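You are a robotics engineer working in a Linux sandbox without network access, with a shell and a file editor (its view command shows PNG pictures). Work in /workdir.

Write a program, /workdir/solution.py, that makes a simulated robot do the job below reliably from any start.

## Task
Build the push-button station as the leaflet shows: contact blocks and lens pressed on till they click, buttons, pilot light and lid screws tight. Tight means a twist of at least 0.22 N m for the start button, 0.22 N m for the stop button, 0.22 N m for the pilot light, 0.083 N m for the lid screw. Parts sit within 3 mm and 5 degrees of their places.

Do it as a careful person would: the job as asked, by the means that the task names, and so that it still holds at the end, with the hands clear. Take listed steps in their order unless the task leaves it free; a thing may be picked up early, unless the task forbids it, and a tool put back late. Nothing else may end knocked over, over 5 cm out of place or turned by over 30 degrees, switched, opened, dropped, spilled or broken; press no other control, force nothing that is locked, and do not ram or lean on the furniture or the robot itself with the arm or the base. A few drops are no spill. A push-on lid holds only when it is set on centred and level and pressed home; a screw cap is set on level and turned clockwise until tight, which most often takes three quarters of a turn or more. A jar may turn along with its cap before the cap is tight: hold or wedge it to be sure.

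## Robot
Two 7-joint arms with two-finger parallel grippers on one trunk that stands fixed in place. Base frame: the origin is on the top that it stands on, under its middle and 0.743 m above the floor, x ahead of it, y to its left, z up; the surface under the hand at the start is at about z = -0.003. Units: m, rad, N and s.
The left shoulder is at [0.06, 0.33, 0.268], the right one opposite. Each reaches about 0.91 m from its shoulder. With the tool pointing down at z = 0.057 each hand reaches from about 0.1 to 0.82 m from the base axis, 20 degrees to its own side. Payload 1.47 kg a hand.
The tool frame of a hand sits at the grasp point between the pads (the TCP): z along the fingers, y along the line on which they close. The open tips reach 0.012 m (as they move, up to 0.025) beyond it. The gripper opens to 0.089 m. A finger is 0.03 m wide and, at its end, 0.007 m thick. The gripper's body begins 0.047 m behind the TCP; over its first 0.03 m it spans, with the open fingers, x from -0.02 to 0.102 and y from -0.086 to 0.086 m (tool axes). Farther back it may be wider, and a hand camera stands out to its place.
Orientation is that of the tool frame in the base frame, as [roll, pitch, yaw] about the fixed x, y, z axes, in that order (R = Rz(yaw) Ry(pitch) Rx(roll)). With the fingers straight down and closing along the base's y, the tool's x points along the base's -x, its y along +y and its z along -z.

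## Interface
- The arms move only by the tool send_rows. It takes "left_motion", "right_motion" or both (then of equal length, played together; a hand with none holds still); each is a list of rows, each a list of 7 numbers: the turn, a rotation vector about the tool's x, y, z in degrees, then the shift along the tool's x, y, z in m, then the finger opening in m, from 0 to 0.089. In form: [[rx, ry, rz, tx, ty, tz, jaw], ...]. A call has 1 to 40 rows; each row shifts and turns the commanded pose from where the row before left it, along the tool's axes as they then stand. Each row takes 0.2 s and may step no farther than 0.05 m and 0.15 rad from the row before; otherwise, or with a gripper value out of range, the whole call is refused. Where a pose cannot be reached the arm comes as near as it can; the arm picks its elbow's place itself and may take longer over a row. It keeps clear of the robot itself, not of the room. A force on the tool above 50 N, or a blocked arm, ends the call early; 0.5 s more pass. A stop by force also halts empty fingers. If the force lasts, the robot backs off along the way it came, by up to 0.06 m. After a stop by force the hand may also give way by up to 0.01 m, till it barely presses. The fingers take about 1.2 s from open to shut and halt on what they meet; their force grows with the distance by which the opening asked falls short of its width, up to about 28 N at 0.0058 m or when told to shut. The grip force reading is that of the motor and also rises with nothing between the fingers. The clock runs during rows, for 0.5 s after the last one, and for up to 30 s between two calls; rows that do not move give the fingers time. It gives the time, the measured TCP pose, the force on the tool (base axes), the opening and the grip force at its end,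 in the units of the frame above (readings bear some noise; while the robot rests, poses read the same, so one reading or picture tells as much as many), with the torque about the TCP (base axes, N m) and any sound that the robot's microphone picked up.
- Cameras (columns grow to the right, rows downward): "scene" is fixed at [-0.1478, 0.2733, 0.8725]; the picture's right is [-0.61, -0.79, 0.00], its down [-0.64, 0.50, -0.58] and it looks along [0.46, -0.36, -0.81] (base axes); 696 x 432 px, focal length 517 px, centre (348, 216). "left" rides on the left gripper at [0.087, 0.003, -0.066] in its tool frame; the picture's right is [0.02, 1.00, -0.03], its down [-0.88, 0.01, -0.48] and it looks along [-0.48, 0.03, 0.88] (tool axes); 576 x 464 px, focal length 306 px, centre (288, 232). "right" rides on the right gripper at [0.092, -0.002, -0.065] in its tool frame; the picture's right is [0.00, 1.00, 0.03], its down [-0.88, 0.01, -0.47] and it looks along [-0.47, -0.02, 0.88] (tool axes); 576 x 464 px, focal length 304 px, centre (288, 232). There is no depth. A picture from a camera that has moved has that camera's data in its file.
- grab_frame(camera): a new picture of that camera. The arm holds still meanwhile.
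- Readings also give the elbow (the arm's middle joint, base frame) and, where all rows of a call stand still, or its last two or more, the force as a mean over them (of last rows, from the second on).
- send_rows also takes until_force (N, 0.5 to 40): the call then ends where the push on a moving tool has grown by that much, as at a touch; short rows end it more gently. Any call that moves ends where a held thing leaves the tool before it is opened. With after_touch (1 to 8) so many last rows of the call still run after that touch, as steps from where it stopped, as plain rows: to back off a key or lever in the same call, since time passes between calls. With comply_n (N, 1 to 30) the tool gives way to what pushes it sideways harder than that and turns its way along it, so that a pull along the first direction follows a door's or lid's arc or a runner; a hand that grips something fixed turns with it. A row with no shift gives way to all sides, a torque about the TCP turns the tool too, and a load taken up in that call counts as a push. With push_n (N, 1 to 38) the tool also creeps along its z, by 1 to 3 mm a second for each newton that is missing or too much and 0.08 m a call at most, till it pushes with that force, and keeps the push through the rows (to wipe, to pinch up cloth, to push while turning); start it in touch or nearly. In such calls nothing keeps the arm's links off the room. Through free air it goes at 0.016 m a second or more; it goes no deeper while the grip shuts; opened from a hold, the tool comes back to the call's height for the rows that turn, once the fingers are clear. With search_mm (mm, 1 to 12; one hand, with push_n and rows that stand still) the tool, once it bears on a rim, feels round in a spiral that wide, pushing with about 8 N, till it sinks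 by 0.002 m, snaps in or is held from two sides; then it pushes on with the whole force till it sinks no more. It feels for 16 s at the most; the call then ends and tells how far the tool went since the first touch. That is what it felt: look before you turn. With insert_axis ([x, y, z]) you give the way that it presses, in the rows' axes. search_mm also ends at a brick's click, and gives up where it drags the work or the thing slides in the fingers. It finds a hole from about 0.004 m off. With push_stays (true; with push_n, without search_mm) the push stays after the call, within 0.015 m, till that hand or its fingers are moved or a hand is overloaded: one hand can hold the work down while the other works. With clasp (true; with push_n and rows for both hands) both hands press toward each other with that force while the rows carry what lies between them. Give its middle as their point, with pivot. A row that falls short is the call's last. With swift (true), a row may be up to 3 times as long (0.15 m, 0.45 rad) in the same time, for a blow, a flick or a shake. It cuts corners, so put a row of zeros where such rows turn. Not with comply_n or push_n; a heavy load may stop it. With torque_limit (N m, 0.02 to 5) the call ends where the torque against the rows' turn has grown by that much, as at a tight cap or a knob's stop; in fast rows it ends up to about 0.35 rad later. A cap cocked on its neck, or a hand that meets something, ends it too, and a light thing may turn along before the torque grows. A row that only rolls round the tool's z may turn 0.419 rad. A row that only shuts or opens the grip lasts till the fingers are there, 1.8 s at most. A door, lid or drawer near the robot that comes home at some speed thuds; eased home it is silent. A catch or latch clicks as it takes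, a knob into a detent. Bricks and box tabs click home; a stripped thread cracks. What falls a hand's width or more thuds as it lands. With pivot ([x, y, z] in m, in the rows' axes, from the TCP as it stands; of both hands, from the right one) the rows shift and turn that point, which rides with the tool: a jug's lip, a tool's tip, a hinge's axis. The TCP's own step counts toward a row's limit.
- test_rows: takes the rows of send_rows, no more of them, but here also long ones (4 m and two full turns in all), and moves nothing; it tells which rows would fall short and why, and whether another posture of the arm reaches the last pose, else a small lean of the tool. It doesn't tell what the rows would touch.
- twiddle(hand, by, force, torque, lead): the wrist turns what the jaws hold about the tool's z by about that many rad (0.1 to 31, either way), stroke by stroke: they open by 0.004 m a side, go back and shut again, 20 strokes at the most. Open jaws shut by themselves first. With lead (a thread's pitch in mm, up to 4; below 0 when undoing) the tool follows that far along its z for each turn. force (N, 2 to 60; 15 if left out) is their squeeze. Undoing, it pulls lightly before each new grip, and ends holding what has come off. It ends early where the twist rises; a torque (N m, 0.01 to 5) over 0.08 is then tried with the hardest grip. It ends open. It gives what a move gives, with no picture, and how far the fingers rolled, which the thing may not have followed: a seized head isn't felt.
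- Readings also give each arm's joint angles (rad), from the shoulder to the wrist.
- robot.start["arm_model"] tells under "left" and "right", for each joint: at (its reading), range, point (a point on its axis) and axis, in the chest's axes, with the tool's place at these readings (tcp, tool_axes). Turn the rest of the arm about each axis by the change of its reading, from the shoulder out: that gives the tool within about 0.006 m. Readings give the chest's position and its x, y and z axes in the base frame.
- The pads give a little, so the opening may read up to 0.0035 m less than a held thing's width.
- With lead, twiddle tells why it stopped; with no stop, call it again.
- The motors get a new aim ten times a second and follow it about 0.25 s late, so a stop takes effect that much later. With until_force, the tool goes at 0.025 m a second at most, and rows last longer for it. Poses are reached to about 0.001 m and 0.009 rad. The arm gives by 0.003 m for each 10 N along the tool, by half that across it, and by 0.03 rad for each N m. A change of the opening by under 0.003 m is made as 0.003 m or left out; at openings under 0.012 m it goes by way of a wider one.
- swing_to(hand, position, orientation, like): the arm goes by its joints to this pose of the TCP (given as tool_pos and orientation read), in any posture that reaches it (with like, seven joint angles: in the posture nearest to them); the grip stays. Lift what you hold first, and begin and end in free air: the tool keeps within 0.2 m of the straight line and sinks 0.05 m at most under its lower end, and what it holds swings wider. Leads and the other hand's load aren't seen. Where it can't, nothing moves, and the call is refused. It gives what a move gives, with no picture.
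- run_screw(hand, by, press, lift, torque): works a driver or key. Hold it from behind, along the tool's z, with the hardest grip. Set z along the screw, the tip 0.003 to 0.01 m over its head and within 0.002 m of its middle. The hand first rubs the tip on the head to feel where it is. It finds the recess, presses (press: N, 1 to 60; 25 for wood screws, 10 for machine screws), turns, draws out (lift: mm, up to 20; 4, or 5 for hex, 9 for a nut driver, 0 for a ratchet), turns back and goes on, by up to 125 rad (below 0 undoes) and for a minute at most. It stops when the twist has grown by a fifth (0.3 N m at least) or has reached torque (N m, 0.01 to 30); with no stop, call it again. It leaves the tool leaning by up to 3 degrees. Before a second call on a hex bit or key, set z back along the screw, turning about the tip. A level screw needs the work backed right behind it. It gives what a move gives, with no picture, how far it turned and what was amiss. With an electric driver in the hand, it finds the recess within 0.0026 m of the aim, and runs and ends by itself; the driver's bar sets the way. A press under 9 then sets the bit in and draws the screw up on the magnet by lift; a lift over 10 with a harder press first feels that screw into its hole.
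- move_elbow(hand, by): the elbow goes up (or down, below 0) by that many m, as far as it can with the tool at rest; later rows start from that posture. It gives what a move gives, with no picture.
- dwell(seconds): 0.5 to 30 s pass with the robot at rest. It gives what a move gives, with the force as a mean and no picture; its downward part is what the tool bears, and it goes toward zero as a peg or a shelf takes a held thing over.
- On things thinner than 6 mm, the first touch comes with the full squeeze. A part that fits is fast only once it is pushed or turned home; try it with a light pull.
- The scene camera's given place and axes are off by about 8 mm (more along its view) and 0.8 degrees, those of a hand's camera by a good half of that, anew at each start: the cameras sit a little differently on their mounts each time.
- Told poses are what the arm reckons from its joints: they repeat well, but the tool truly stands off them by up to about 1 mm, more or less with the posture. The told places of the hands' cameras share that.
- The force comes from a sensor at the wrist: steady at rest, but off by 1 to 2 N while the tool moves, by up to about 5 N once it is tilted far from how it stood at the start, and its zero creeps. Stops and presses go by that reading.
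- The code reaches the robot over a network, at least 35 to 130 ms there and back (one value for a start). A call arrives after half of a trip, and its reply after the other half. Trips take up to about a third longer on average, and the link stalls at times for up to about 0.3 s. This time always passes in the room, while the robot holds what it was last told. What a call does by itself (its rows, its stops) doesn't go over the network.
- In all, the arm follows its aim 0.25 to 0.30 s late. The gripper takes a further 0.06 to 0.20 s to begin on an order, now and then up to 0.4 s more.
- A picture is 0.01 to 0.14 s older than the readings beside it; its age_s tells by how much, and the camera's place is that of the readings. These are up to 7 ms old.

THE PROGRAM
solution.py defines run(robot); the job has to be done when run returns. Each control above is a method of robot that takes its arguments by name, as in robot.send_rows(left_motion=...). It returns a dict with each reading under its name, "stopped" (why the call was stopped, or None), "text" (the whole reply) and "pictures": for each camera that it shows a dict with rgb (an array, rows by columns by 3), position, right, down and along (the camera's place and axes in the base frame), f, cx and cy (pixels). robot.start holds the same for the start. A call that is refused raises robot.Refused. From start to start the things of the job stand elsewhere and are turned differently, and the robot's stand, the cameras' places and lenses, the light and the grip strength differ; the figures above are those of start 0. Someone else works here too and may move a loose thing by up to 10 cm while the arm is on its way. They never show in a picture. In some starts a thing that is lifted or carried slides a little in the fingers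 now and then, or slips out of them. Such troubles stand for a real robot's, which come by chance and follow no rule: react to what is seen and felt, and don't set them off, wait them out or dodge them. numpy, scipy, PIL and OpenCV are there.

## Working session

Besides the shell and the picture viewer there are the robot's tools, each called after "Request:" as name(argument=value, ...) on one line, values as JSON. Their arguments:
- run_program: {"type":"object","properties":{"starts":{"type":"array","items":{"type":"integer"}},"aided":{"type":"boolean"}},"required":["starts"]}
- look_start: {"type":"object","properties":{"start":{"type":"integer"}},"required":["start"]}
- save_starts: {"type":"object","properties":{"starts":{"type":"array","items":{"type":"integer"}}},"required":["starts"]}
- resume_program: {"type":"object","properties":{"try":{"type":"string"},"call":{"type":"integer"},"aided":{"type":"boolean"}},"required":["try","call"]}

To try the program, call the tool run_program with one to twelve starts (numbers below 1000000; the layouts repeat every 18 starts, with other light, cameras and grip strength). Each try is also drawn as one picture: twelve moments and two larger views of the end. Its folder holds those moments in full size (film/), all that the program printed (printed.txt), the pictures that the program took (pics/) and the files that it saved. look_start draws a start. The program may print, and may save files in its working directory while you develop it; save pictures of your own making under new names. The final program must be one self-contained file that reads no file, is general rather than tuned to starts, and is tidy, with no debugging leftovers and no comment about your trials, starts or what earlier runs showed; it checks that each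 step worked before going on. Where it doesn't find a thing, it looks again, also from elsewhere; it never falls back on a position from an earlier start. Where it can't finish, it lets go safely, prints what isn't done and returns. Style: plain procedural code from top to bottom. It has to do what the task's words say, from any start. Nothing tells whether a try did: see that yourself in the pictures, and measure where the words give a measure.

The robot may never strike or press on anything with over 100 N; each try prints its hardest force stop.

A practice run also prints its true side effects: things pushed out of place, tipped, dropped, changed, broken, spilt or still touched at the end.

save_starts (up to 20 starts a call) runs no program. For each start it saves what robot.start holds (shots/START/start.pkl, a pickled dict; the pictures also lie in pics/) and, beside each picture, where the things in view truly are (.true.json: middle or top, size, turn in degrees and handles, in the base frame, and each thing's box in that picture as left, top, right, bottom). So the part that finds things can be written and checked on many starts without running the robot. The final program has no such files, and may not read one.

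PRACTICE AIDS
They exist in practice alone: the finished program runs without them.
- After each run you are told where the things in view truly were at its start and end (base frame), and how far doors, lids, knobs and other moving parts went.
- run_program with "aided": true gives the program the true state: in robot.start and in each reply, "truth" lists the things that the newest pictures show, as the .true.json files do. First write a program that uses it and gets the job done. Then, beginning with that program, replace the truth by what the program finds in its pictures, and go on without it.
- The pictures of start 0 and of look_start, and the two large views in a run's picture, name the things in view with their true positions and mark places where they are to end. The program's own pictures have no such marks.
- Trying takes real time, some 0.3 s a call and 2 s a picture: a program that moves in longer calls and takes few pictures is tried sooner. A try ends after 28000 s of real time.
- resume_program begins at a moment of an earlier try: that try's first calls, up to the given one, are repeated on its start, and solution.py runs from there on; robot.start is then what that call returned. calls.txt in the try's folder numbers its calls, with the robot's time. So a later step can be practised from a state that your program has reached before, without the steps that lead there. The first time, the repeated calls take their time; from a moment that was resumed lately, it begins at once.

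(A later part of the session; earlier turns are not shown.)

```bash
cd /workdir && cat src/p5*.py
```

```text
# ---------------------------------------------------------------- maps of the table

def cell_points(z=0.0):
    return np.dstack(np.meshgrid(np.arange(MAP_SIZE[0]), np.arange(MAP_SIZE[1]), [0])) * CELL + vec(*MAP_CORNER, z)


def on_map(view, image, z):
    """The image as it falls on the map's cells at this height."""
    camera = np.array([[view["f"], 0, view["mid"][0]], [0, view["f"], view["mid"][1]], [0, 0, 1]]) @ view["C"].T
    warp = camera @ np.c_[EX * CELL, EY * CELL, vec(*MAP_CORNER, z) - view["c"]]
    ahead = warp[2, 0] * np.arange(MAP_SIZE[0]) + warp[2, 1] * np.arange(MAP_SIZE[1])[:, None] + warp[2, 2] > 0
    return cv2.warpPerspective(image, warp, MAP_SIZE, flags=cv2.INTER_NEAREST | cv2.WARP_INVERSE_MAP) * ahead


def cell_of(points):
    index = np.clip(np.round((points[..., :2] - MAP_CORNER) / CELL).astype(int), 0, np.array(MAP_SIZE) - 1)
    return index[..., 1], index[..., 0]


def disc(cells):
    return cv2.getStructuringElement(cv2.MORPH_ELLIPSE, (2 * cells + 1, 2 * cells + 1))


def plain_patches(view):
    """Labels the smooth patches whose tint is near the table's; the wall is one of them."""
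    tone = cv2.GaussianBlur(tones(view), (0, 0), 2)
    slope = np.hypot(*(cv2.Sobel(tone[..., 2], cv2.CV_32F, k, 1 - k) for k in (0, 1))) / 8
    plain = (norm(tone[..., :2] - S["tint"][view["hand"]]) < 0.15) & (slope < 0.013) & (paint(view) > 0)
    return cv2.connectedComponents(cv2.erode(np.uint8(plain), disc(3)), connectivity=4, ltype=cv2.CV_16U)[1]


def find_wall(views):
    """Grows the known table top; the wall rises at that edge of it which has plain surface beyond."""
    points, top = cell_points(), S["home"]
    patches = [on_map(view, plain_patches(view), S["table"]) * (norm(points - view["c"]) < 1.0) for view in views]
    bare = [on_map(view, paint(view), S["table"]) & bit("table") > 0 for view in views]
    plain = sum(labels > 0 for labels in patches)
    for _ in range(4):
        votes = 0
        for labels, mask in zip(patches, bare):
            known = np.bincount(labels[top & mask], minlength=labels.max() + 1) / (np.bincount(labels.ravel()) + 1)
            votes = votes + ((known > 0.04)[labels] & mask & (labels > 0))
        pieces = cv2.connectedComponents(cv2.erode(np.uint8(S["home"] | (votes > 0.5 * plain)), disc(1)))[1]
        top = pieces == np.median(pieces[S["home"]])
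    S["top"] = top
    top, plain = (points[::3, ::3][mask[::3, ::3]] for mask in (top, plain > 0))
    best = -1
    for azimuth in range(-75, 76):
        normal = turn(EZ, azimuth)[:, 0]
        edge = np.percentile(top @ normal, 99.8)
        score = np.sum(top @ normal > edge - 0.05) * (50 + np.sum(np.abs(plain @ normal - edge - 0.1) < 0.08))
        if score > best:
            best, S["wall"] = score, (normal, edge + 0.012)


def carve(view):
    """Lowers the height map wherever the view looks through to the bare table."""
    bare = cv2.erode(np.uint8(paint(view) & bit("table") > 0), disc(1))
    for height in LAYERS:
        clear = on_map(view, bare, S["table"] + height) > 0
        S["height"][clear] = np.minimum(S["height"][clear], height)
        if abs(height - 0.15) < MM:
            S["aloft"] &= ~clear


def colour_votes(views, colour, z):
    """Per cell, the share of the views that show this colour at this height; near views count more."""
    votes, seen = np.zeros((2,) + MAP_SIZE[::-1], np.float32)
    for view in views:
        x, y = (np.float32(MAP_CORNER[k] + CELL * np.arange(MAP_SIZE[k]) - view["c"][k]) for k in (0, 1))
        weight = np.maximum(x ** 2 + y[:, None] ** 2 + np.float32(view["c"][2] ** 2), 0.14) ** -2
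        flat = on_map(view, paint(view), z)
        votes += weight * (flat & bit(colour) > 0)
        seen += weight * (flat > 0)
    return votes / np.maximum(seen, 1e-6)


# ---------------------------------------------------------------- finding parts

def views_of(point, views, most):
    """The nearest views that have the point in sight."""
    showing = [view for view in views if unblocked(view, point + lattice([EX, EY], [0.01] * 2, 0.01)).all()]
    return sorted(showing, key=lambda view: norm(view["c"] - point))[:most]


def main_colour(kind):
    marks = {"base": "black", "lid": "yellow", "lens": "amber", "screw": "metal", "start": "green", "stop": "red",
             "pilot": "white", "driver": "red"}
    return marks.get(kind.split()[0], kind.split()[0])


def likely_places(kind, way, views, allowed):
    """Where patches of the kind's colour and size show in the views."""
    body = resting(kind, way, np.zeros(3))
    shape = body["shape"]
    marked = (shape["colour"] == COLOURS.index(main_colour(kind))) & ((shape["normal"] @ way.T)[:, 2] > 0.5)
    top = to_world(body, shape["skin"][marked] if marked.any() else shape["skin"])
    votes = colour_votes(views, main_colour(kind), np.median(top[:, 2])) * allowed
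    if kind == "screw":
        votes *= cv2.dilate(opened(S["height"] > 0, 4), disc(1)) == 0
    width = max(0.7 * np.sqrt(top[:, :2].var(0).sum()) / CELL, 1.5)
    soft = cv2.GaussianBlur(votes, (0, 0), width)
    halo = cv2.GaussianBlur(votes, (0, 0), 2.5 * width)
    peaks = (soft == cv2.dilate(soft, disc(int(width)))) & (soft > 0.1) & (halo < 0.75 * soft)
    return cell_points(middle(body)[2])[peaks][np.argsort(-(soft - 1.7 * halo)[peaks])]


def search(kind, way, place, views, span=None, others=()):
    """The best fit of a part that rests this way near the place, with its mark."""
    size = norm(np.ptp(S["shapes"][kind]["cloud"], axis=0))
    span = span or 0.006 + 0.15 * size
    shifts = lattice([EX, EY], [span] * 2, max(span / 9, 1.2 * MM))
    trials = []
    for yaw in np.arange(0, 1 if is_round(kind) and abs(way[2, 2]) > 0.99 else 360, 4 if size > 0.1 else 12):
        body = resting(kind, turn(EZ, yaw) @ way, place)
        shift, score = best_shift(body, views, shifts, 2.0, others)
        trials.append((score, {**body, "t": body["t"] + shift}))
    scores = np.array([score for score, _ in trials])
    peaks = np.flatnonzero((scores >= np.roll(scores, 1)) & (scores >= np.roll(scores, -1)))
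    fits = [refine(trials[k][1], views, ON_TABLE, others) for k in peaks[np.argsort(-scores[peaks])][:4]]
    return max(({**fit, "mark": judge(fit, views, others)} for fit in fits), key=lambda fit: fit["mark"])


def convincing(fit):
    return fit["mark"] > LEAST_MARK.get(fit["kind"], 0.28)


def overlap(a, b):
    """The larger share of either body's outline points that lie within the other."""
    return max(inside(one["shape"], to_body(one, to_world(two, two["shape"]["cloud"][::5])), 1.5 * MM).mean()
               for one, two in ((a, b), (b, a)))


def sightings(kind, way, views, allowed, most):
    found = []
    for place in likely_places(kind, way, views, allowed)[:most]:
        near = views_of(place, views, 3)
        if near:
            found.append(search(kind, way, place, near))
    return found


def filled(mask):
    """The cells within the outline of the mask."""
    cells = np.zeros(MAP_SIZE[::-1], np.uint8)
    return cv2.fillConvexPoly(cells, cv2.convexHull(cv2.findNonZero(np.uint8(mask))), 1) if mask.any() else cells


def table_top():
    return filled(S["top"]) > 0


def open_ground():
    """The table top within reach, but for the robot's feet and the leaflet."""
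    points, covered = cell_points()[..., :2], (S["height"] > 0) & table_top()
    leaflet = opened(covered & (points @ S["wall"][0][:2] > S["wall"][1] - 0.3), 35)
    leaflet = cv2.dilate(cv2.dilate(leaflet, disc(17)) & opened(covered, 12), disc(1))
    distances = [norm(points - foot[:2]) for foot in (*map(shoulder, HANDS), 0 * EZ)]
    return (cv2.erode(filled(S["top"]), disc(8)) > leaflet) & (np.min(distances, 0) > 0.065) & (np.min(distances, 0) < 0.88)


def find_parts(wanted, views, allowed):
    """Gives each wanted part the best fit of its kind that no other part has taken."""
    for attempt in range(3):
        found = []
        for kind in sorted({part["kind"] for part in wanted if part["t"] is None}):
            for way in resting_ways(kind)[attempt:attempt + 1]:
                found += sightings(kind, way, views, allowed, 14 if kind == "screw" else 3 if kind in ("base", "lid") else 8)
        for fit in sorted(found, key=lambda fit: -fit["mark"] - 0.1 * (fit["kind"] != "screw")):
            free = [part for part in wanted if part["kind"] == fit["kind"] and part["t"] is None]
            taken = [part for part in S["parts"] if part["t"] is not None and "held" not in part]
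            if free and convincing(fit) and all(overlap(fit, part) < 0.4 for part in taken):
                free[0].update(fit)


def footprints(parts):
    mask = np.zeros(MAP_SIZE[::-1], np.uint8)
    for part in parts:
        cells = np.int32(cell_of(to_world(part, part["shape"]["cloud"]))[::-1]).T.copy()
        cv2.fillConvexPoly(mask, cv2.convexHull(cells), 1)
    return mask


def opened(mask, cells):
    return cv2.morphologyEx(np.uint8(mask), cv2.MORPH_OPEN, disc(cells))


def map_fixtures():
    """Points on all that stands on the table but the parts: stands, the screwdriver, the leaflet and the robot."""
    parts, points = footprints(part for part in S["parts"] if part["t"] is not None), cell_points()
    standing, from_wall = (S["height"] > 0.006) & table_top(), S["wall"][1] - points @ S["wall"][0]
    cores = opened(standing & (cv2.dilate(parts, disc(4)) == 0), 3)
    height = S["height"] * standing * cv2.dilate(cores, disc(4)) * (cv2.dilate(parts, disc(1)) == 0)
    handle = cv2.dilate(opened(S["aloft"] & (height > 0.03), 3), disc(2)) > 0
    height[handle] = np.maximum(height[handle], 0.23)
    leaflet = opened((height > 0) & (from_wall > 0) & (from_wall < 0.3), 35)
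    if leaflet.any():
        foot = np.percentile(from_wall[leaflet > 0], 99.5) + 0.006
        face = (cv2.dilate(leaflet, disc(18)) > 0) & (from_wall < foot)
        height[face] = np.minimum(height, 2.4 * (foot - from_wall))[face]
    for hand in HANDS:
        out = (points - shoulder(hand))[..., :2]
        height[np.abs(out).max(-1) < 0.08] = 0.015 * (height > 0)[np.abs(out).max(-1) < 0.08]
        height[norm(out) < 0.066] = LAYERS[-1]
    height[norm(points) < 0.056] = LAYERS[-1]
    clouds = []
    for low, high in zip(LAYERS, LAYERS[1:]):
        above = np.uint8(height > low + MM)
        outer = (above > cv2.erode(above, disc(2))) | (above > 0) & (height < high + MM)
        gap = 2 if low < 0.06 else 4
        clouds.append(points[::gap, ::gap][outer[::gap, ::gap]] + EZ * (S["table"] + high - 2 * MM))
    S["fixtures"], S["taken"] = np.vstack(clouds), (height > 0) | ~table_top()


# ---------------------------------------------------------------- looking around

def snap(hand):
    picture = S["robot"].grab_frame(camera=hand)["pictures"][hand]
    return make_view(picture, hand, tool(hand), float(reading(hand, "width")))


def camera_pose(hand, target, distance, R):
    """The tool pose with these axes whose camera has the target in its middle."""
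    place, along = S["camera"][hand]
    return target - R @ (place + distance * along), R


def learn_tint(hand, views):
    """The table's tint in this hand's camera, from the ground between the shoulders and the hands."""
    points = cell_points(S["table"])[S["home"]][::20]
    seen = np.vstack([sample(tones(view), project(view, points[unblocked(view, points)]))[:, :2] for view in views])
    tint = np.median(seen, 0)
    for radius in (0.15, 0.08, 0.06):
        tint = np.median(seen[norm(seen - tint) < max(radius, np.percentile(norm(seen - tint), 10))], 0)
    S["tint"][hand] = tint


def begin(robot):
    S.update(robot=robot, last=robot.start, scale=1.0, table=-0.005, parts=[], working="left", camera={}, aim={},
             tint={}, level={}, jaw={hand: OPEN for hand in HANDS}, mount={hand: np.zeros(6) for hand in HANDS},
             wall=(EX, 0.55), shapes=kit_shapes(), height=np.full(MAP_SIZE[::-1], LAYERS[-1], np.float32),
             aloft=np.ones(MAP_SIZE[::-1], bool))
    load_arms(robot.start)
    corners = []
    for hand in HANDS:
        picture, (p, R) = robot.start["pictures"][hand], tool(hand)
        S["camera"][hand] = ((picture["position"] - p) @ R, picture["along"] @ R)
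        corners += [shoulder(hand) * [1, 0.6, 0] + 0.04 * EX, 0.75 * p]
    home = cv2.convexHull(np.int32(cell_of(np.array(corners))[::-1]).T.copy())
    S["home"] = cv2.fillConvexPoly(np.zeros(MAP_SIZE[::-1], np.uint8), home, 1) > 0
    S["fixtures"] = lattice([EX, EY], [0.6, 0.8], 0.03) + vec(0.5, 0, 0.25)


def look_around(hand):
    """Pictures all round from near the hand's start; they also show how its camera sits."""
    p, R = tool(hand)
    out = (p - shoulder(hand)) * [1, 1, 0]
    move(hand, vec(*p[:2], max(p[2], 0.36)))
    place, views = vec(*(shoulder(hand) + unit(out) * min(norm(out), 0.36))[:2], 0.36), []
    side = np.sign(np.cross(out, R[:, 0])[2])
    for roll, jaw in ((135, OPEN), (45, 0.05), (-45, 0.015), (-135, OPEN)):
        S["jaw"][hand] = jaw
        move(hand, place, pointing_down(heading(out) + side * roll))
        views.append(snap(hand))
    rough_mount(hand, views)
    for view in views:
        set_mount(view, S["mount"][hand])
    learn_tint(hand, views)
    return views


def view_from(hand, target, distance, leans, azimuths=range(0, 360, 30)):
    """A picture with the target in its middle, from the easiest of these poses; None if there is none."""
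    choices = [(azimuth, lean) for azimuth in azimuths for lean in leans]
    poses = [camera_pose(hand, target, distance, pointing_down(*choice)) for choice in choices]
    q, cost = postures(hand, poses)
    cost += [0.04 * abs(lean - leans[0]) + 0.2 * norm(rotvec(R.T @ tool(hand)[1])) for (_, lean), (_, R) in zip(choices, poses)]
    cloud = obstacles(coarse=True)
    for k in np.argsort(cost)[:np.isfinite(cost).sum()]:
        if min(path_clearance(hand, *zip(poses[k]), cloud), arm_clearance(hand, q[k], cloud)) > 0.02:
            return snap(hand) if travel(hand, *poses[k]) else None
    return None


def nearest_hand(point):
    return min(HANDS, key=lambda hand: norm(point - shoulder(hand)))


def sweep(offset):
    """Pictures straight down on the table, in rows along the wall."""
    normal, distance = S["wall"]
    along = np.cross(EZ, normal)
    centre = np.mean([S["robot"].start[f"{hand}_tool_pos"] for hand in HANDS], 0) @ along
    spots = [normal * (distance - back - offset) + along * (centre + side + offset) + 0.41 * EZ
             for side in (0.42, 0.21, 0, -0.21, -0.42) for back in (0.26, 0.5)]
    views, top = [], table_top()
    for hand in sorted(HANDS, key=lambda hand: hand != S["working"]):
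        for spot in spots:
            if nearest_hand(spot) == hand and top[cell_of(spot)]:
                views.append(view_from(hand, spot, 0, (28, 14, 0)))
    return [view for view in views if view]


def calibrate(views):
    """Finds the lid and the base, and from them the kit's scale, the table's height and the cameras' seats."""
    base, lid = S["parts"][:2]
    fits = []
    for S["scale"] in (0.95, 1.0, 1.05):
        fits += [(fit["mark"], S["scale"], fit) for fit in sightings("lid", np.eye(3), views, open_ground(), 2)]
    if not fits:
        return False
    _, S["scale"], fit = max(fits, key=lambda entry: entry[0])
    lid.update(fit)
    fine_mount(nearest_hand(lid["t"]), views, [lid], (6, 4, 3, 2, 2, 1))
    S["table"] = lid["t"][2]
    find_parts([base], views, open_ground())
    if base["t"] is None:
        return False
    map_fixtures()
    scales = []
    for hand in sorted(HANDS, key=lambda hand: hand != S["working"]):
        near = min((lid, base), key=lambda part: norm(part["t"] - shoulder(hand)) + 0.25 * (part is base))
        close = [view_from(hand, middle(near), 0.2, (0, 14, -10, 28), range(first, first + 120, 20))
                 for first in (0, 120, 240)]
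        views += [view for view in close if view]
        fine_mount(hand, views, [base, lid])
        S["level"][hand] = near["t"][2]
        scales += [S["scale"]] * (1 + 10 * sum(map(bool, close)) * (2 if near is lid else 1))
    S["scale"], S["table"] = np.mean(scales), S["level"][S["working"]]
    return True


def survey():
    """Finds the wall, the fixtures and the parts; what stays unfound is looked for from elsewhere."""
    views = look_around("left") + look_around("right")
    find_wall(views)
    park("right")
    S["parts"] = [{"kind": kind, "shape": S["shapes"][kind], "t": None} for kind in KINDS]
    known = False
    for offset in (0, 0.08, -0.08):
        views += sweep(offset)
        find_wall(views)
        for view in views:
            carve(view)
        known = known or calibrate(views)
        if known:
            find_parts(S["parts"], views, open_ground())
            map_fixtures()
        if all(part["t"] is not None for part in S["parts"]):
            break
    return views
```

```bash
cd /workdir && cat src/p6*.py; cat dev/hooks_log.py; cat mk.sh
```

```text
# ---------------------------------------------------------------- choosing grips
# A grip holds the tool's pose in the part's frame. A floor is a plane in that frame, as an upward
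# way and a height, that the fingertips must stay above.

def floor_under(body):
    """The floor that the table makes for a body."""
    return body["R"][2], S["table"] - body["t"][2] + 0.9 * MM


def grips(kind, floors, offsets=(0,)):
    """The grips that cover most of a face of the part and keep the fingertips above the floors."""
    found, scale, ups = [], S["scale"], np.array([up for up, _ in floors])
    turning = (ups @ ups[0]).min() < 0.7
    for axis, width, half, foot, top in grip_faces(kind, ups[0]):
        if np.abs(ups @ axis).max() > 0.45:
            continue
        centre = vec(*S["shapes"][kind]["middle"][:2], (foot + top) / 2 * MM) * scale
        face = lattice([np.cross(axis, EZ), EZ], [half, (top - foot) / 2], 0.7) * MM * scale
        width, down = width * MM * scale, -unit(ups[0] - axis * (axis @ ups[0]))
        for lean in range(-80, 81, 8) if turning else (0, -12, 12, -24, 24, -40, 40):
            ahead = turn(axis, lean) @ down
            if (ups @ ahead).max() > -0.12:
                continue
            side, slides = np.cross(axis, ahead), np.arange(-14, 14.1) * MM
            depths = np.full(len(slides), (face @ ahead).max() + 5 * MM)
            for up, height in floors:
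                spare = (centre + np.outer(slides, side)) @ up - height - 15.7 * MM * abs(side @ up)
                depths = np.minimum(depths, (spare - (width / 2 + 7 * MM) * abs(axis @ up)) / -(ahead @ up))
            cover = np.minimum(14.6 * MM - np.abs(face @ side - slides[:, None]), depths[:, None] - MM - face @ ahead)
            cover = np.clip(cover / (2 * MM), 0, 1).mean(1)
            best = np.argmax(cover * (1 - 8 * np.abs(slides)))
            for k in {int(np.clip(best + offset, 0, len(slides) - 1)) for offset in offsets}:
                if cover[k] > (0.08 if turning else 0.005):
                    p = centre + side * slides[k] + ahead * (depths[k] - pad_tip(width) - MM)
                    cost = 0.6 * (1 - cover[k]) + 0.03 * abs(k - best) + (0 if turning else 0.04 * abs(lean))
                    found += [{"p": p, "R": np.c_[sign * side, sign * axis, ahead], "width": width, "cost": cost}
                              for sign in (1, -1)]
    return found


def grip_pose(body, grip):
    return body["t"] + body["R"] @ grip["p"], body["R"] @ grip["R"]


def grip_costs(hand, pairs, cloud):
    """For pairs of body and grip: what reach and lack of room cost; infinite where it cannot be done."""
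    poses = [grip_pose(body, grip) for body, grip in pairs]
    if not poses:
        return np.zeros(0)
    q, cost = postures(hand, poses)
    for k in np.flatnonzero(np.isfinite(cost)):
        (p, R), jaw = poses[k], pairs[k][1]["width"] + 4 * MM
        near = cloud[np.abs(cloud[:, :2] - (p - 0.1 * R[:, 2])[:2]).max(1) < 0.22]
        room = min(clearance(p + EZ * lift, R, jaw, near) for lift in (0, 0.04))
        room = min(room, arm_clearance(hand, q[k], cloud[::4]))
        cost[k] += 1.5 * (1 - min(room / 0.015, 1)) ** 2 + 0.002 / room if room > 0.4 * MM else np.inf
    return cost


def choose(body, part, goals, choices):
    """The best hand, grip and goal for taking the part from the body's pose to a goal, with the cost."""
    cloud, plans = obstacles([part]), []
    choices = [grip for grip in choices if over_table(*grip_pose(goals[0], grip), grip["width"]) > 8 * MM]
    for hand in HANDS:
        first = grip_costs(hand, [(body, grip) for grip in choices], cloud) + [grip["cost"] for grip in choices]
        ranked = np.argsort(first)[:min(np.isfinite(first).sum(), max(240 // len(goals), 3))]
        pairs = [(goal, choices[k]) for k in ranked for goal in goals]
        costs = grip_costs(hand, pairs, cloud) + np.repeat(first[ranked], len(goals)) + 0.5 * (hand != S["working"])
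        plans += [(cost + goal.get("cost", 0), hand, grip, goal) for cost, (goal, grip) in zip(costs, pairs)]
    return min(plans, key=lambda plan: plan[0], default=(np.inf, None, None, None))


def free_spots(part, hands, count=4):
    """Clear places on the table near the part that all these hands reach well."""
    others = [other for other in S["parts"] if other is not part and other["t"] is not None]
    room = cv2.distanceTransform(np.uint8(~S["taken"] & (footprints(others) == 0)), cv2.DIST_L2, 5) * CELL
    points = cell_points(S["table"])
    score = 10 * np.minimum(room, 0.1) - 0.5 * norm(points - middle(part)) - 0.5 * norm(points - S["parts"][0]["t"])
    for hand in hands:
        score -= 8 * np.maximum(np.abs(norm(points[..., :2] - shoulder(hand)[:2]) - 0.42) - 0.12, 0)
    score[(room < 0.012 + norm(np.ptp(part["shape"]["cloud"], axis=0)) / 2)
          | (points @ S["wall"][0] > S["wall"][1] - 0.18)] = -np.inf
    spots = []
    while len(spots) < count and np.isfinite(score.max()):
        spots.append(points.reshape(-1, 3)[score.argmax()])
        score[norm(points - spots[-1]) < 0.08] = -np.inf
    return spots


# ---------------------------------------------------------------- taking and setting down

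def hold(hand, part, offset, axes):
    """Notes how the part sits in the hand."""
    p, R = tool(hand)
    part.update({"held": hand, "in hand": (offset, axes), "t": p + R @ offset, "R": R @ axes})


def tool_for(part, goal):
    """The tool pose that brings the held part to the goal."""
    offset, axes = part["in hand"]
    R = goal["R"] @ axes.T
    return goal["t"] - R @ offset, R


def neighbours(part):
    return [other for other in S["parts"] if other is not part and other["t"] is not None
            and norm(middle(other) - middle(part)) < (0.14 if {other["kind"], part["kind"]} & {"base", "lid"} else 0.07)]


def settle(part, views):
    """A fresh fit of a part on the table, if it still lies about where it did."""
    others, body = neighbours(part), resting(part["kind"], part["R"], middle(part))
    body["t"] = body["t"] + best_shift(body, views, lattice([EX, EY], [5 * MM] * 2, 0.6 * MM), 1.5, others)[0]
    fit = refine(body, views, ON_TABLE, others, reaches=(6, 4, 3, 2, 2, 1))
    return {**fit, "mark": judge(fit, views, others)}


def fit_in_hand(hand, part, view):
    hold(hand, part, *part["in hand"])
    p, R = tool(hand)
    fit = refine(part, [view], (1.5 * MM, 0.3 * MM, 1.5 * MM, 0.005, 0.05, 0.005), frame=R, reaches=(6, 4, 3, 2, 2, 1))
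    note("in hand", part["kind"], mm((fit["t"] - part["t"]) @ R), np.degrees(rotvec(fit["R"] @ part["R"].T) @ R).round(1), judge(fit, [view]))
    hold(hand, part, (fit["t"] - p) @ R, R.T @ fit["R"])


def descend(hand, p, R, force=4.0, before=3 * MM, beyond=3 * MM):
    """Goes down to the pose and a little beyond, the last bit slowly; tells whether it touched."""
    reply = move(hand, p + EZ * before, R, step=0.01, until_force=force + 4)
    if not reply["stopped"]:
        reply = move(hand, p - EZ * beyond, R, step=MM, until_force=force)
    return bool(reply["stopped"])


def rise(hand, height):
    return move(hand, aim(hand)[0] + EZ * height, step=0.02)


def pick(hand, part, grip):
    p, R = grip_pose(part, grip)
    room = clearance(p, R, grip["width"], obstacles([part]))
    if not travel(hand, p + 0.065 * EZ, R):
        return False
    set_jaw(hand, grip["width"] + 2 * np.clip(room - 1.5 * MM, 2 * MM, 6 * MM))
    fit = settle(part, [snap(hand)])
    note("settle", part["kind"], mm(fit["t"] - part["t"]), np.degrees(rotvec(fit["R"] @ part["R"].T)).round(1), fit["mark"])
    part.update(fit)
    p, R = grip_pose(part, grip)
    move(hand, p + 0.045 * EZ, R)
    move(hand, p, R, step=0.01, until_force=8)
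    width = set_jaw(hand, 0)
    p, R = tool(hand)
    offset = (part["t"] - p) @ R
    offset[1] = -(grip["p"] @ grip["R"])[1]
    hold(hand, part, offset, grip["R"].T)
    rise(hand, 0.05)
    return True


def let_go(hand, part, gap=4 * MM):
    hold(hand, part, *part["in hand"])
    del part["held"]
    set_jaw(hand, reading(hand, "width") + 2 * gap + 1.5 * MM)


def set_down(hand, part, goal):
    p, R = tool_for(part, goal)
    if not travel(hand, p + 0.04 * EZ, R):
        return False
    fit_in_hand(hand, part, snap(hand))
    descend(hand, *tool_for(part, goal))
    let_go(hand, part)
    rise(hand, 0.06)
    part.update(resting(part["kind"], goal["R"], middle(part)))
    return True


def upright(body):
    return body["R"][2, 2] > 0.85


def stagings(part, ways, hands):
    """Poses on clear places in which the part could be set down for a new grip."""
    return [resting(part["kind"], turn(EZ, yaw) @ way, spot)
            for way in ways for spot in free_spots(part, hands) for yaw in range(0, 360, 30)]


def plan_step(part, goals, floor):
    """The next carry of the part: to a goal if a grip allows it, else to a place with better grips."""
    kind = part["kind"]
    offsets = (0, -4, 4) if family(kind) in ("block", "grommet") else (0,)

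    def last_carry(body):
        choices = grips(kind, [floor_under(body), floor], offsets)
        return choose(body, part, goals, [grip for grip in choices if kind == "screw" or grip["R"][2, 2] < -0.999
                                          and (family(kind) != "plate" or abs(grip["R"][1, 1]) > 0.9)])

    def carry(body, targets):
        return choose(body, part, targets, grips(kind, [floor_under(body), floor_under(targets[0])]))

    plan = last_carry(part)
    if plan[0] < 6:
        return plan, True
    hands = [min(HANDS, key=lambda hand: norm(goals[0]["t"] - shoulder(hand)))]
    ready = stagings(part, resting_ways(kind)[:1] if kind == "screw" else [np.eye(3)], hands)
    if kind != "screw":
        plan = carry(part, ready)
    if plan[0] > 3.5:
        same = stagings(part, [nearest_way(part)], hands)
        for body in same[:24]:
            body["cost"] = 1 + min((last_carry(body) if kind == "screw" else carry(body, ready[:12:4]))[0], 8) / 2
        plan = min(plan, carry(part, same[:24]), key=lambda plan: plan[0])
    return plan, False


def nearest_way(body):
    """The body's axes, levelled to the nearest way in which it can rest on the table."""
    up = body["R"][2]
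    if is_round(body["kind"]):
        tilt = min((angle_between(way[2], EZ) for way in resting_ways(body["kind"])),
                   key=lambda tilt: abs(tilt - angle_between(up, EZ)))
        level = turn(np.cross(EZ, up) + 1e-9 * EX, tilt)[:, 2]
    else:
        level = np.sign(up) * (np.abs(up) == np.abs(up).max())
    return body["R"] @ turn(np.cross(level, up) + 1e-9 * EX, angle_between(level, up))

import pickle, time
_LOG=open('log.txt','w')
def log(*a): print(*a,file=_LOG,flush=True)
_T0=time.time(); _command=command; _N=[0]
def command(control, **kw):
    t=time.time(); _N[0]+=1
    try: r=_command(control, **kw)
    except S['robot'].Refused as e:
        log(_N[0],control,'REFUSED',e); raise
    h=kw.get('hand') or ('left' if 'left_motion' in kw else 'right')
    opt={k:(np.round(v,3).tolist() if not isinstance(v,str) else v) for k,v in kw.items() if 'motion' not in k and k not in('hand','like','orientation')}
    extra=[l for l in r['text'].split('\n') if not l.startswith(('clock','left_','right_','chest','left joints allow','right joints allow'))]
    extra=[l.replace('the force on the tool changed by as much as was asked','TOUCH').replace("; the commanded pose now lies on the row's line, as far along as the tool got",'') for l in extra]
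    log(_N[0],'%.1f/%.0f'%(r['clock'],time.time()-_T0),control,h[0],len(kw.get(h+'_motion',[])),opt,np.round(np.array(r[h+'_tool_pos'])*1000,1).tolist(),'F',r[h+'_force'],'T',r[h+'_wrist_torque'],'w',r[h+'_width'],'g',r[h+'_grasp_force'],'q',np.round(r[h+'_joint angles'],1).tolist(),*extra)
    return r
_snap=snap
def snap(hand):
    _N[0]+=1
    r = S["robot"].grab_frame(camera=hand); picture=r["pictures"][hand]
    if 'truth' in r: pickle.dump(r['truth'],open('t%04d.pkl'%_N[0],'wb')); _TR[:]=r['truth']
    args=(picture, hand, tool(hand), float(reading(hand, "width")))
    pickle.dump(args,open('v%04d.pkl'%_N[0],'wb')); log(_N[0],'snap',hand,'%.0f'%(time.time()-_T0))
    return make_view(*args)

import sys as _sys
def checkpoint(name):
    d={k:v for k,v in S.items() if k not in ('robot','shapes','last')}
    d['parts']=[{k:v for k,v in p.items() if k!='shape'} for p in S['parts']]
    d['N']=_N[0]; d['last']={k:v for k,v in S['last'].items() if k!='pictures'}
    pickle.dump(d,open('ck_%s.pkl'%name,'wb')); log('CHECKPOINT',name,_N[0])
def restore(robot,path):
    d=pickle.load(open(path,'rb')); _N[0]=d.pop('N'); S.update(d); S['robot']=robot; S['shapes']=kit_shapes(); S['last']={**S['last'],**robot.start}; S['aim']={}
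    for p in S['parts']: p['shape']=S['shapes'][p['kind']]
def mm(v): return np.round(np.asarray(v)*1000,1).tolist()
def show_parts():
    log('scale',S['scale'],'table',S['table'],'wall',heading(S['wall'][0]),S['wall'][1],{h:mm(S['mount'][h]) for h in HANDS})
    for p in S['parts']: log(' ',p['kind'],None if p['t'] is None else (mm(middle(p)),round(heading(p['R'][:,1])-90),round(angle_between(p['R'][:,2],EZ)),round(p.get('mark',0),2)))
def note(*a): log('   #',*a)
_TR=[]
def truth(name): return [(t['centre'],t['yaw'],t['tilt']) for t in _TR if name in t['name']]
#!/bin/bash
cd /workdir; cat src/p[1-9]*.py dev/hooks_log.py "$@" > solution.py
```

```bash
cd /workdir && for f in dev/x.py dev/e3.py dev/e5.py dev/e6.py dev/e7.py dev/e8.py dev/e9.py dev/off.py dev/vw.py dev/t11.py dev/t17.py dev/t18.py dev/t19.py lg.sh lq.sh; do echo "### $f"; cat $f; done; ls runs | tr '\n' ' '; du -sh runs; df -h /workdir | tail -1
```

```text
### dev/x.py

def seat(part,x,y,z,yaw=0):
    base=S['parts'][0]
    return {"kind":part['kind'],"shape":part['shape'],"t":to_world(base,vec(x,y,z)*MM),"R":base['R']@turn(EZ,yaw),"yaw":yaw}
def bring(part,goals,floor):
    for k in range(4):
        t=time.process_time()
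        (cost,hand,grip,goal),last=plan_step(part,goals,floor)
        note('plan',part['kind'],round(cost,2),hand,last,mm(grip['p']),'lean',round(angle_between(grip_pose(part,grip)[1][:,2],-EZ)),mm(goal['t']),round(time.process_time()-t,1))
        assert pick(hand,part,grip) and reading(hand,'width')>grip['width']-0.004
        if last: return hand,goal
        assert set_down(hand,part,goal)
def fit_station(view,held):
    base,lid=S['parts'][:2]; main=lid if 'seat' in lid else base
    others=[p for p in S['parts'] if p is not main and p is not base and ('seat' in p or p is held) and (main is base or p is held or p['seat'][2]>40)]
    b=dict(main); b['t']=b['t']+best_shift(b,[view],lattice([EX,EY],[4*MM]*2,0.8*MM),1.5,others)[0]
    fit=refine(b,[view],(0.003,0.003,0.0005,0.001,0.001,0.02),others,reaches=(6,4,3,2,2,1))
    note('station',mm(fit['t']-main['t']),np.degrees(rotvec(fit['R']@main['R'].T)).round(2),judge(fit,[view],others))
    base['R']=turn(EZ,heading(fit['R'][:,0])); base['t']=fit['t']-(EZ*24.1*MM*S['scale'] if main is lid else 0)
    for p in S['parts']:
        if 'seat' in p: s=seat(p,*p['seat']); p['t'],p['R']=s['t'],s['R']
def where(hand,part):
    hold(hand,part,*part['in hand']); return mm(to_body(S['parts'][0],part['t']))
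def over(part,x,y,z,yaws,floor,high,low):
    hand,goal=bring(part,[seat(part,x,y,z,k) for k in yaws],(EZ,floor*MM*S['scale'])); yaw=goal['yaw']
    assert travel(hand,*tool_for(part,seat(part,x,y,high,yaw)))
    if part['kind']=='lid':
        assert travel(hand,*tool_for(part,seat(part,x,-95,high,yaw)))
    view=snap(hand); fit_in_hand(hand,part,view); fit_station(view,part)
    move(hand,*tool_for(part,seat(part,x,y,low+15,yaw)))
    move(hand,*tool_for(part,seat(part,x,y,low+3,yaw)),step=0.01,until_force=8)
    return hand,yaw
def probe(hand,part,x,y,zs,yaw,fmax):
    for z in zs:
        r=move(hand,*tool_for(part,seat(part,x,y,z,yaw))); note(z,where(hand,part))
        if r[hand+'_force'][2]>fmax: break
def finish(hand,part,s,gap=0.002):
    let_go(hand,part,gap); rise(hand,0.06); part['seat']=s; st=seat(part,*s); part['t'],part['R']=st['t'],st['R']; view=snap(hand); fit_station(view,None)
    fit=refine(part,[view],(0.002,0.002,0.002,0.03,0.03,0.03),neighbours(part))
    note('placed',mm(to_body(S['parts'][0],fit['t'])),judge(fit,[view],neighbours(part)))
def press(hand,part,f):
    hold_still(hand,6,push_n=f); note(where(hand,part))
    hold_still(hand,6,push_n=1); note(where(hand,part))
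### dev/e3.py

def run(robot):
    begin(robot)
    pickle.dump(robot.start,open('start.pkl','wb'))
    t=time.process_time()
    views = look_around("left") + look_around("right")
    find_wall(views)
    park("right")
    S["parts"] = [{"kind": kind, "shape": S["shapes"][kind], "t": None} for kind in KINDS]
    known=False
    for offset in (0, 0.08):
        views += sweep(offset)
        find_wall(views)
        for view in views: carve(view)
        known = known or calibrate(views)
        if known:
            find_parts(S["parts"], views, open_ground()); map_fixtures(); break
    log('cpu',time.process_time()-t)
    show_parts(); checkpoint('survey')
    for place in likely_places('driver',np.eye(3),views,cv2.dilate(np.uint8(S['aloft']),disc(5))*open_ground())[:1]:
        note('driver',mm(place))
        for first in (0,120,240): view_from(nearest_hand(place),vec(*place[:2],0.15),0.22,(-28,-14,0),range(first,first+120,20))
    fits=sorted(sightings('screw',resting_ways('screw')[0],views,open_ground(),20),key=lambda f:-f['mark'])
    taken=[p for p in S['parts'] if p['t'] is not None and p['kind']!='screw']; n=0
    for f in fits:
        if n<4 and all(overlap(f,p)<0.2 for p in taken):
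            taken.append(f); n+=1; note('screw',mm(middle(f)),round(f['mark'],2)); view_from(nearest_hand(f['t']),middle(f),0.16,(0,14,28))
    for p in S['parts']:
        if p['kind']!='screw' and (p['t'] is None or p['mark']<0.36 and family(p['kind']) in ('plate','lens')):
            for place in ([middle(p)] if p['t'] is not None else [middle(f) for f in sorted(sightings(p['kind'],resting_ways(p['kind'])[0],views,open_ground(),8),key=lambda f:-f['mark']) if all(overlap(f,q)<0.3 for q in taken)][:1]):
                note(p['kind'],mm(place))
                for first in (0,120,240): view_from(nearest_hand(place),place,0.18,(0,14,28),range(first,first+120,20))
    checkpoint('end')
### dev/e5.py

def seat(part,x,y,z,yaw=0):
    base=S['parts'][0]
    return {"kind":part['kind'],"shape":part['shape'],"t":to_world(base,vec(x,y,z)*MM),"R":base['R']@turn(EZ,yaw)}
def bring(part,goals,floor):
    for k in range(4):
        t=time.process_time()
        (cost,hand,grip,goal),last=plan_step(part,goals,floor)
        note('plan',part['kind'],round(cost,2),hand,last,mm(grip['p']),'lean',round(angle_between(grip_pose(part,grip)[1][:,2],-EZ)),mm(goal['t']),round(time.process_time()-t,1))
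        pick(hand,part,grip)
        if last: return hand,goal
        set_down(hand,part,goal)
def fit_base(view,others):
    base=S['parts'][0]
    fit=refine(base,[view],(0.003,0.003,0.0005,0.002,0.002,0.02),others,reaches=(6,4,3,2,2,1))
    note('base',mm(fit['t']-base['t']),np.degrees(rotvec(fit['R']@base['R'].T)).round(2),judge(fit,[view],others)); base.update(fit)
def run(robot):
    restore(robot,'/workdir/runs/011_start0/ck_survey.pkl')
    part=S['parts'][2]
    hand,goal=bring(part,[seat(part,-65,4,3.6,y) for y in (0,180)],(EZ,0.020))
    yaw=0 if goal['R'][:,0]@S['parts'][0]['R'][:,0]>0 else 180
    travel(hand,*tool_for(part,seat(part,-65,4,60,yaw)))
    view=snap(hand); fit_in_hand(hand,part,view); fit_base(view,[part])
    move(hand,*tool_for(part,seat(part,-65,4,14,yaw)),step=0.01,until_force=8)
    view=snap(hand); fit_in_hand(hand,part,view); fit_base(view,[part])
    move(hand,*tool_for(part,seat(part,-65,4,13,yaw)))
    checkpoint('over')
    for z in np.arange(12,-6,-1.5):
        r=move(hand,*tool_for(part,seat(part,-65,4,z,yaw)))
        hold(hand,part,*part['in hand']); note(z,mm(to_body(S['parts'][0],part['t'])))
        if r[hand+'_force'][2]>30: break
    snap(hand)
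    let_go(hand,part,0.002); rise(hand,0.05); snap(hand)
### dev/e6.py

def seat(part,x,y,z,yaw=0):
    base=S['parts'][0]
    return {"kind":part['kind'],"shape":part['shape'],"t":to_world(base,vec(x,y,z)*MM),"R":base['R']@turn(EZ,yaw),"yaw":yaw}
def bring(part,goals,floor):
    for k in range(4):
        t=time.process_time()
        (cost,hand,grip,goal),last=plan_step(part,goals,floor)
        note('plan',part['kind'],round(cost,2),hand,last,mm(grip['p']),'lean',round(angle_between(grip_pose(part,grip)[1][:,2],-EZ)),mm(goal['t']),round(time.process_time()-t,1))
        pick(hand,part,grip)
        if last: return hand,goal
        set_down(hand,part,goal)
def fit_station(view,held):
    base,lid=S['parts'][:2]; main=lid if 'seat' in lid else base
    others=[p for p in S['parts'] if p is not main and p is not base and ('seat' in p or p is held) and (main is base or p is held or p['seat'][2]>50)]
    b=dict(main); b['t']=b['t']+best_shift(b,[view],lattice([EX,EY],[4*MM]*2,0.8*MM),1.5,others)[0]
    fit=refine(b,[view],(0.003,0.003,0.0005,0.001,0.001,0.02),others,reaches=(6,4,3,2,2,1))
    note('station',mm(fit['t']-main['t']),np.degrees(rotvec(fit['R']@main['R'].T)).round(2),judge(fit,[view],others))
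    base['R']=turn(EZ,heading(fit['R'][:,0])); base['t']=fit['t']-(EZ*24.1*MM*S['scale'] if main is lid else 0)
    for p in S['parts']:
        if 'seat' in p: s=seat(p,*p['seat']); p['t'],p['R']=s['t'],s['R']
def where(hand,part):
    hold(hand,part,*part['in hand']); return mm(to_body(S['parts'][0],part['t']))
def over(part,x,y,z,yaws,floor,high,low):
    hand,goal=bring(part,[seat(part,x,y,z,k) for k in yaws],(EZ,floor*MM*S['scale'])); yaw=goal['yaw']
    travel(hand,*tool_for(part,seat(part,x,y,high,yaw)))
    view=snap(hand); fit_in_hand(hand,part,view); fit_station(view,part)
    move(hand,*tool_for(part,seat(part,x,y,low+3,yaw)),step=0.01,until_force=8)
    return hand,yaw
def finish(hand,part,s):
    let_go(hand,part,0.002); rise(hand,0.06); part['seat']=s; view=snap(hand); fit_station(view,None)
    fit=refine(part,[view],(0.002,0.002,0.002,0.03,0.03,0.03),neighbours(part))
    note('placed',mm(to_body(S['parts'][0],fit['t'])),judge(fit,[view],neighbours(part)))
def run(robot):
    restore(robot,'/workdir/runs/011_start0/ck_survey.pkl')
    for i,part in enumerate(S['parts'][2:8]):
        x=26*i-65
        hand,yaw=over(part,x,4,3.6,(0,180),20,60,11)
        r=move(hand,*tool_for(part,seat(part,x,4,2,yaw)),step=MM,until_force=5); note(where(hand,part))
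        r=move(hand,*tool_for(part,seat(part,x,4,-16,yaw)),step=2*MM,until_force=36); note(where(hand,part),[k for k in r if 'left' not in k and 'right' not in k])
        finish(hand,part,(x,4,3.6,yaw))
    checkpoint('blocks')
### dev/e7.py
def run(robot):
    restore(robot,'/workdir/runs/016_start0/ck_lid.pkl')
    P=S['parts']
    part=P[12]
    hand,yaw=over(part,52,4,58,(0,),0.9,100,61); snap(hand)
    probe(hand,part,52,4,[62,61,60,59,58,57,56],yaw,6); snap(hand)
    finish(hand,part,(52,4,58,yaw))
    checkpoint('plate')
    part=P[14]
    hand,yaw=over(part,52,4,48.7,range(0,360,30),14.5,100,61); snap(hand)
    probe(hand,part,52,4,[62,60,58,56,54,52,50,48],yaw,5); snap(hand)
    checkpoint('button')
### dev/e8.py
def run(robot):
    restore(robot,'/workdir/runs/026_start0/ck_screw.pkl'); hand='right'
    c=vec(0.408,-0.561,0.15)
    for az in range(0,360,60):
        view_from(hand,c,0.2,(-28,-15,0),(az,az+15,az-15))
    for az in (0,-45,-90):
        travel(hand,vec(0.408,-0.561,0.26),pointing_down(az)); snap(hand)
    checkpoint('sd')
### dev/e9.py
def run(robot):
    restore(robot,'/workdir/runs/035_start14/ck_end.pkl'); P=S['parts']
    for p in (P[13],P[14],P[15],P[18],dict(P[9],t=vec(.206,.114,-.005))):
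        note(p['kind']); hand=nearest_hand(p['t'])
        for first,leans in ((0,(-35,-25,-10)),(90,(-10,0)),(180,(-35,-25,-10)),(270,(20,0))):
            view_from(hand,middle(p),0.125,leans,range(first,first+90,15)) or view_from(hand,middle(p),0.16,leans,range(first,first+90,15))
### dev/off.py
import pickle,glob,os,sys,time
for f in ('p1_geom','p2_parts','p3_vision','p4_motion','p5_survey'):
    exec(compile(open('/workdir/src/%s.py'%f).read(),f,'exec'))
class Rb: pass
def load_run(d,start=None):
    r=Rb(); r.start=pickle.load(open(start or d+'/start.pkl','rb')); begin(r)
    vs=[]
    for f in sorted(glob.glob(d+'/v*.pkl')):
        v=make_view(*pickle.load(open(f,'rb'))); v['name']=f[-8:-4]
        t=f[:-9]+'t'+f[-8:]
        if os.path.exists(t): v['truth']=pickle.load(open(t,'rb'))
        vs.append(v)
    return vs
RUNS={0:'/workdir/runs/007_start0',**{k:'/workdir/runs/009_start%d'%k for k in (1,2,3,4,5,6,7,11,12,13,14,17)}}
def sheet(ims,name,W=1400):
    rows=[[]]
    for im in ims:
        im=im[:,:W]
        if im.ndim==2: im=np.dstack([im]*3)
        if sum(i.shape[1] for i in rows[-1])+im.shape[1]>W: rows.append([])
        rows[-1].append(im)
    out=[]
    for r in rows:
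        H=max(i.shape[0] for i in r); r=np.hstack([cv2.copyMakeBorder(i,0,H-i.shape[0],0,0,0) for i in r]); out.append(cv2.copyMakeBorder(r,0,0,0,W-r.shape[1],0))
    cv2.imwrite('/workdir/v/'+name+'.png',np.vstack(out)[:,:,::-1])
def load_ck(path):
    d=pickle.load(open(path,'rb')); d.pop('N'); S.update(d); S['shapes']=kit_shapes()
    for p in S['parts']: p['shape']=S['shapes'][p['kind']]
def mm(v): return np.round(np.asarray(v)*1000,1).tolist()
def getv(d,n): return make_view(*pickle.load(open('%s/v%04d.pkl'%(d,n),'rb')))
def overlay(v,bodies,zoom=1,centre=None,half=None,others=(),gamma=0.7):
    im=(255*(v['rgb']/255.)**gamma).astype(np.uint8)
    x0=y0=0
    if centre is not None:
        c=project(v,np.array(centre)); x0,y0=int(np.clip(c[0]-half,0,576-2*half)),int(np.clip(c[1]-half,0,464-2*half)); im=im[y0:y0+2*half,x0:x0+2*half]
    im=cv2.resize(im,None,fx=zoom,fy=zoom,interpolation=cv2.INTER_CUBIC)
    for b in bodies:
        _,px,_=edge_samples(b,v,[o for o in others if o is not b])
        for u in (px-[x0,y0]+0.5)*zoom-0.5:
            u=np.round(u).astype(int)
            if 0<=u[0]<im.shape[1] and 0<=u[1]<im.shape[0]: im[u[1],u[0]]=(0,255,255)
    return im
def rdir(k): return '/workdir/runs/%s_start%d'%('034' if 1<=k<=9 else '035',k)
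NAMES={'button box base':'base','button box lid':'lid','cable grommet':'black grommet','blanking grommet':'white grommet','pilot light':'pilot button','amber lens':'lens','lid screw':'screw','red screwdriver':'driver'}
def truths(k):
    out={}
    for f in sorted(glob.glob(rdir(k)+'/t*.pkl')):
        for t in pickle.load(open(f,'rb')):
            t['kind']=NAMES.get(t['name'],t['name'].replace('contact ','').replace('legend ','')); out[(t['name'],round(t['centre'][0],2),round(t['centre'][1],2))]=t
    return list(out.values())
def load(k,ck='survey'):
    d=rdir(k); load_ck(d+'/ck_%s.pkl'%ck); N=pickle.load(open(d+'/ck_survey.pkl','rb'))['N']
    ns=sorted(int(f[-8:-4]) for f in glob.glob(d+'/v*.pkl')); vs=[]
    for n in ns: v=getv(d,n); v['n']=n; vs.append(v)
    return [v for v in vs if v['n']<=N],[v for v in vs if v['n']>N]
### dev/vw.py
# vw.py run cols scale crop n n n
import sys,pickle,cv2,numpy as np
d='/workdir/runs/'+sys.argv[1]; cols=int(sys.argv[2]); sc=float(sys.argv[3]); crop=sys.argv[4]
ims=[]
for n in sys.argv[5:]:
    im=np.array(pickle.load(open('%s/v%04d.pkl'%(d,int(n)),'rb'))[0]['rgb'],np.uint8)[:,:,::-1]
    im=(255*(im/255.)**0.7).astype(np.uint8)
    if crop!='-':
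        x0,y0,x1,y1=map(int,crop.split(',')); im=im[y0:y1,x0:x1]
    im=cv2.resize(im,None,fx=sc,fy=sc,interpolation=cv2.INTER_CUBIC if sc>1 else cv2.INTER_AREA); cv2.putText(im,n,(3,14),0,0.5,(0,255,255),1); ims.append(im)
while len(ims)%cols: ims.append(ims[0]*0)
cv2.imwrite('/workdir/v/a.png',np.vstack([np.hstack(ims[i:i+cols]) for i in range(0,len(ims),cols)]))
### dev/t11.py
exec(open('/workdir/dev/off.py').read())
names=set()
for k in range(18):
    load_ck(rdir(k)+'/ck_survey.pkl'); T=truths(k); out=[]
    for p in S['parts']:
        if p['kind']=='screw': continue
        c=[t for t in T if t['kind']==p['kind']]
        if p['t'] is None: out.append(p['kind']+' NONE'); continue
        e=min([norm((middle(p)-t['centre'])[:2]) for t in c],default=-.001)
        if e>0.004 or p['mark']<0.34: out.append('%s e%.0f m%.2f'%(p['kind'],e*1000,p['mark']))
    names|={t['kind'] for t in T}
    sc=[t['size'][0] for t in T if t['kind']=='base'][0]/0.2
    print(k,'s %.3f/%.3f'%(S['scale'],sc),out,'| screws',[t['centre'] for t in T if t['kind']=='screw'],'| drv',[(t['size'],t['tilt'],round(t['foot_top_z'][0]-S['table'],3)) for t in T if t['kind']=='driver'],[(t['kind'],t['tilt']) for t in T if t['tilt'] not in (0,80,90) and t['kind']!='driver'])
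print(names-set(KINDS))
### dev/t17.py
exec(open('/workdir/dev/off.py').read())
ims=[]
for k in range(18):
    load_ck(rdir(k)+'/ck_survey.pkl'); c=None; V=[]
    for l in open(rdir(k)+'/log.txt'):
        if l.startswith('   # driver'): c=c0=np.array(eval(l[l.index('['):l.index(']')+1]))*MM
        elif l.startswith('   #'): c=None
        elif ' snap ' in l and c is not None: V.append(getv(rdir(k),int(l.split()[0])))
    if not V: print(k,'none'); continue
    st=dict(shape=join([box(-18,18,-18,18,-9,70)]),R=np.eye(3),t=vec(*c0[:2],S['table']),scale=1); res=[]
    for sc in (0.94,0.97,1,1.03,1.06):
        r=[]
        for y in range(0,180,45):
            b=dict(kind='driver',shape=S['shapes']['driver'],R=turn(EZ,y),t=vec(*c0[:2],S['table']+0.008),scale=sc)
            b=refine(b,V,(0.01,0.01,0.01,0.1,0.1,0.5),[st],reaches=(16,12,8,6,4,3,2,2)); r.append((judge(b,V,[st]),b))
        res.append(max(r,key=lambda e:e[0]))
    m,b=max(res,key=lambda e:e[0]); print(k,len(V),round(S['scale'],2),np.round([r[0] for r in res],2),b['scale'],mm(b['t'][2]-S['table']),round(angle_between(b['R'][:,2],EZ),1))
    ims.append(overlay(V[0],[b],1,middle(b),115,[st]))
sheet(ims,'a',1400)
### dev/t18.py
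exec(open('/workdir/dev/off.py').read())
out={}
for k in eval(sys.argv[1]):
    vs,cl=load(k); T=truths(k); og=open_ground(); out[k]=[]
    for kind in sorted(set(KINDS)-{'base','lid'}):
        way=resting_ways(kind)[0]
        for i,place in enumerate(likely_places(kind,way,vs,og)[:12 if kind=='screw' else 6]):
            near=views_of(place,vs,3)
            if not near: continue
            f=search(kind,way,place,near); m=middle(f)
            t=min(T,key=lambda t:norm((m-t['centre'])[:2])); e=norm((m-t['centre'])[:2])
            out[k].append((kind,i,m,f['mark'],surround(f,near,'table'),t['kind'] if e<0.025 else 'big' if max(overlap(f,p) for p in S['parts'][:2])>0.3 else '-',e))
pickle.dump(out,open('dev/cand%s.pkl'%sys.argv[2],'wb'))
### dev/t19.py
import pickle,numpy as np
C={**pickle.load(open('dev/canda.pkl','rb')),**pickle.load(open('dev/candb.pkl','rb'))}
for k in C: print(k,' '.join('#%d(%.0f,%.0f)%.2f/%.2f%s'%(c[1],*c[2][:2]*1000,c[3],c[4],c[5][:5]) for c in C[k] if c[0]=='screw' and c[4]>0.5 and c[3]>0.2))
for kind in sorted({c[0] for c in C[0]}-{'screw'}):
    A=[(k,)+c for k in C for c in C[k] if c[0]==kind]; r=lambda c:c[4]*(0.2+0.8*c[5]**2)
    tr=sorted([c for c in A if c[6]==kind and c[7]<0.004],key=r); fa=sorted([c for c in A if c[6]=='-'],key=r)[::-1]; ot=sorted([c for c in A if c[6] not in('-',kind)],key=r)[::-1]
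    f=lambda L:' '.join('%d:%.2f/%.2f'%(c[0],c[4],c[5]) for c in L)
    print(kind,len({c[0] for c in tr}),'rank',max(c[2] for c in tr),'T',f(tr[:3]),'| F',f(fa[:3]),'| O',f(ot[:2]))
### lg.sh
#!/bin/bash
# compact log view: lg.sh run [from] [to]
sed -n "${2:-1},${3:-\$}p" /workdir/runs/$1/log.txt | sed -E "s/send_rows/sr/; s/'until_force'/uf/; s/\{\} //; s/ q \[[^]]*\]//; s/np.float64//g; s/\{'position[^}]*\} //; s/, /,/g" | cut -c1-${W:-230}
### lq.sh
#!/bin/bash
W=330 /workdir/lg.sh "$@" | sed -E 's/ T \[[^]]*\]//' | grep -v -E "swing_to [lr]|^[0-9]+ [0-9./]+ sr . [0-9]+ \[[^]]*\] F \[-?0\.[0-9],-?0\.[0-9],-?0\.[0-9]\] w [0-9.]+ g [0-9.]+$" | awk '/^   # [-0-9.]+ \[/{printf "%s",$0; next}{printf "\n%s",$0}'; echo
002_start1 003_start0 004_start0 005_start0 006_start14 006_start4 007_start0 008_start0 009_start1 009_start11 009_start12 009_start13 009_start14 009_start17 009_start2 009_start3 009_start4 009_start5 009_start6 009_start7 010_start0 010_start11 011_start0 012_start0 013_start0 014_start0 015_start0 016_start0 017_start0 018_start0 019_start0 020_start0 021_start0 022_start0 023_start0 024_start0 025_start0 026_start0 027_start0 028_start0 029_start0 030_start0 031_start0 032_start0 033_start0 034_start1 034_start2 034_start3 034_start4 034_start5 034_start6 034_start7 034_start8 034_start9 035_start0 035_start10 035_start11 035_start12 035_start13 035_start14 035_start15 035_start16 035_start17 036_start14 1.8G	runs
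/dev/vda        252G  3.2G   78G   4% /
```

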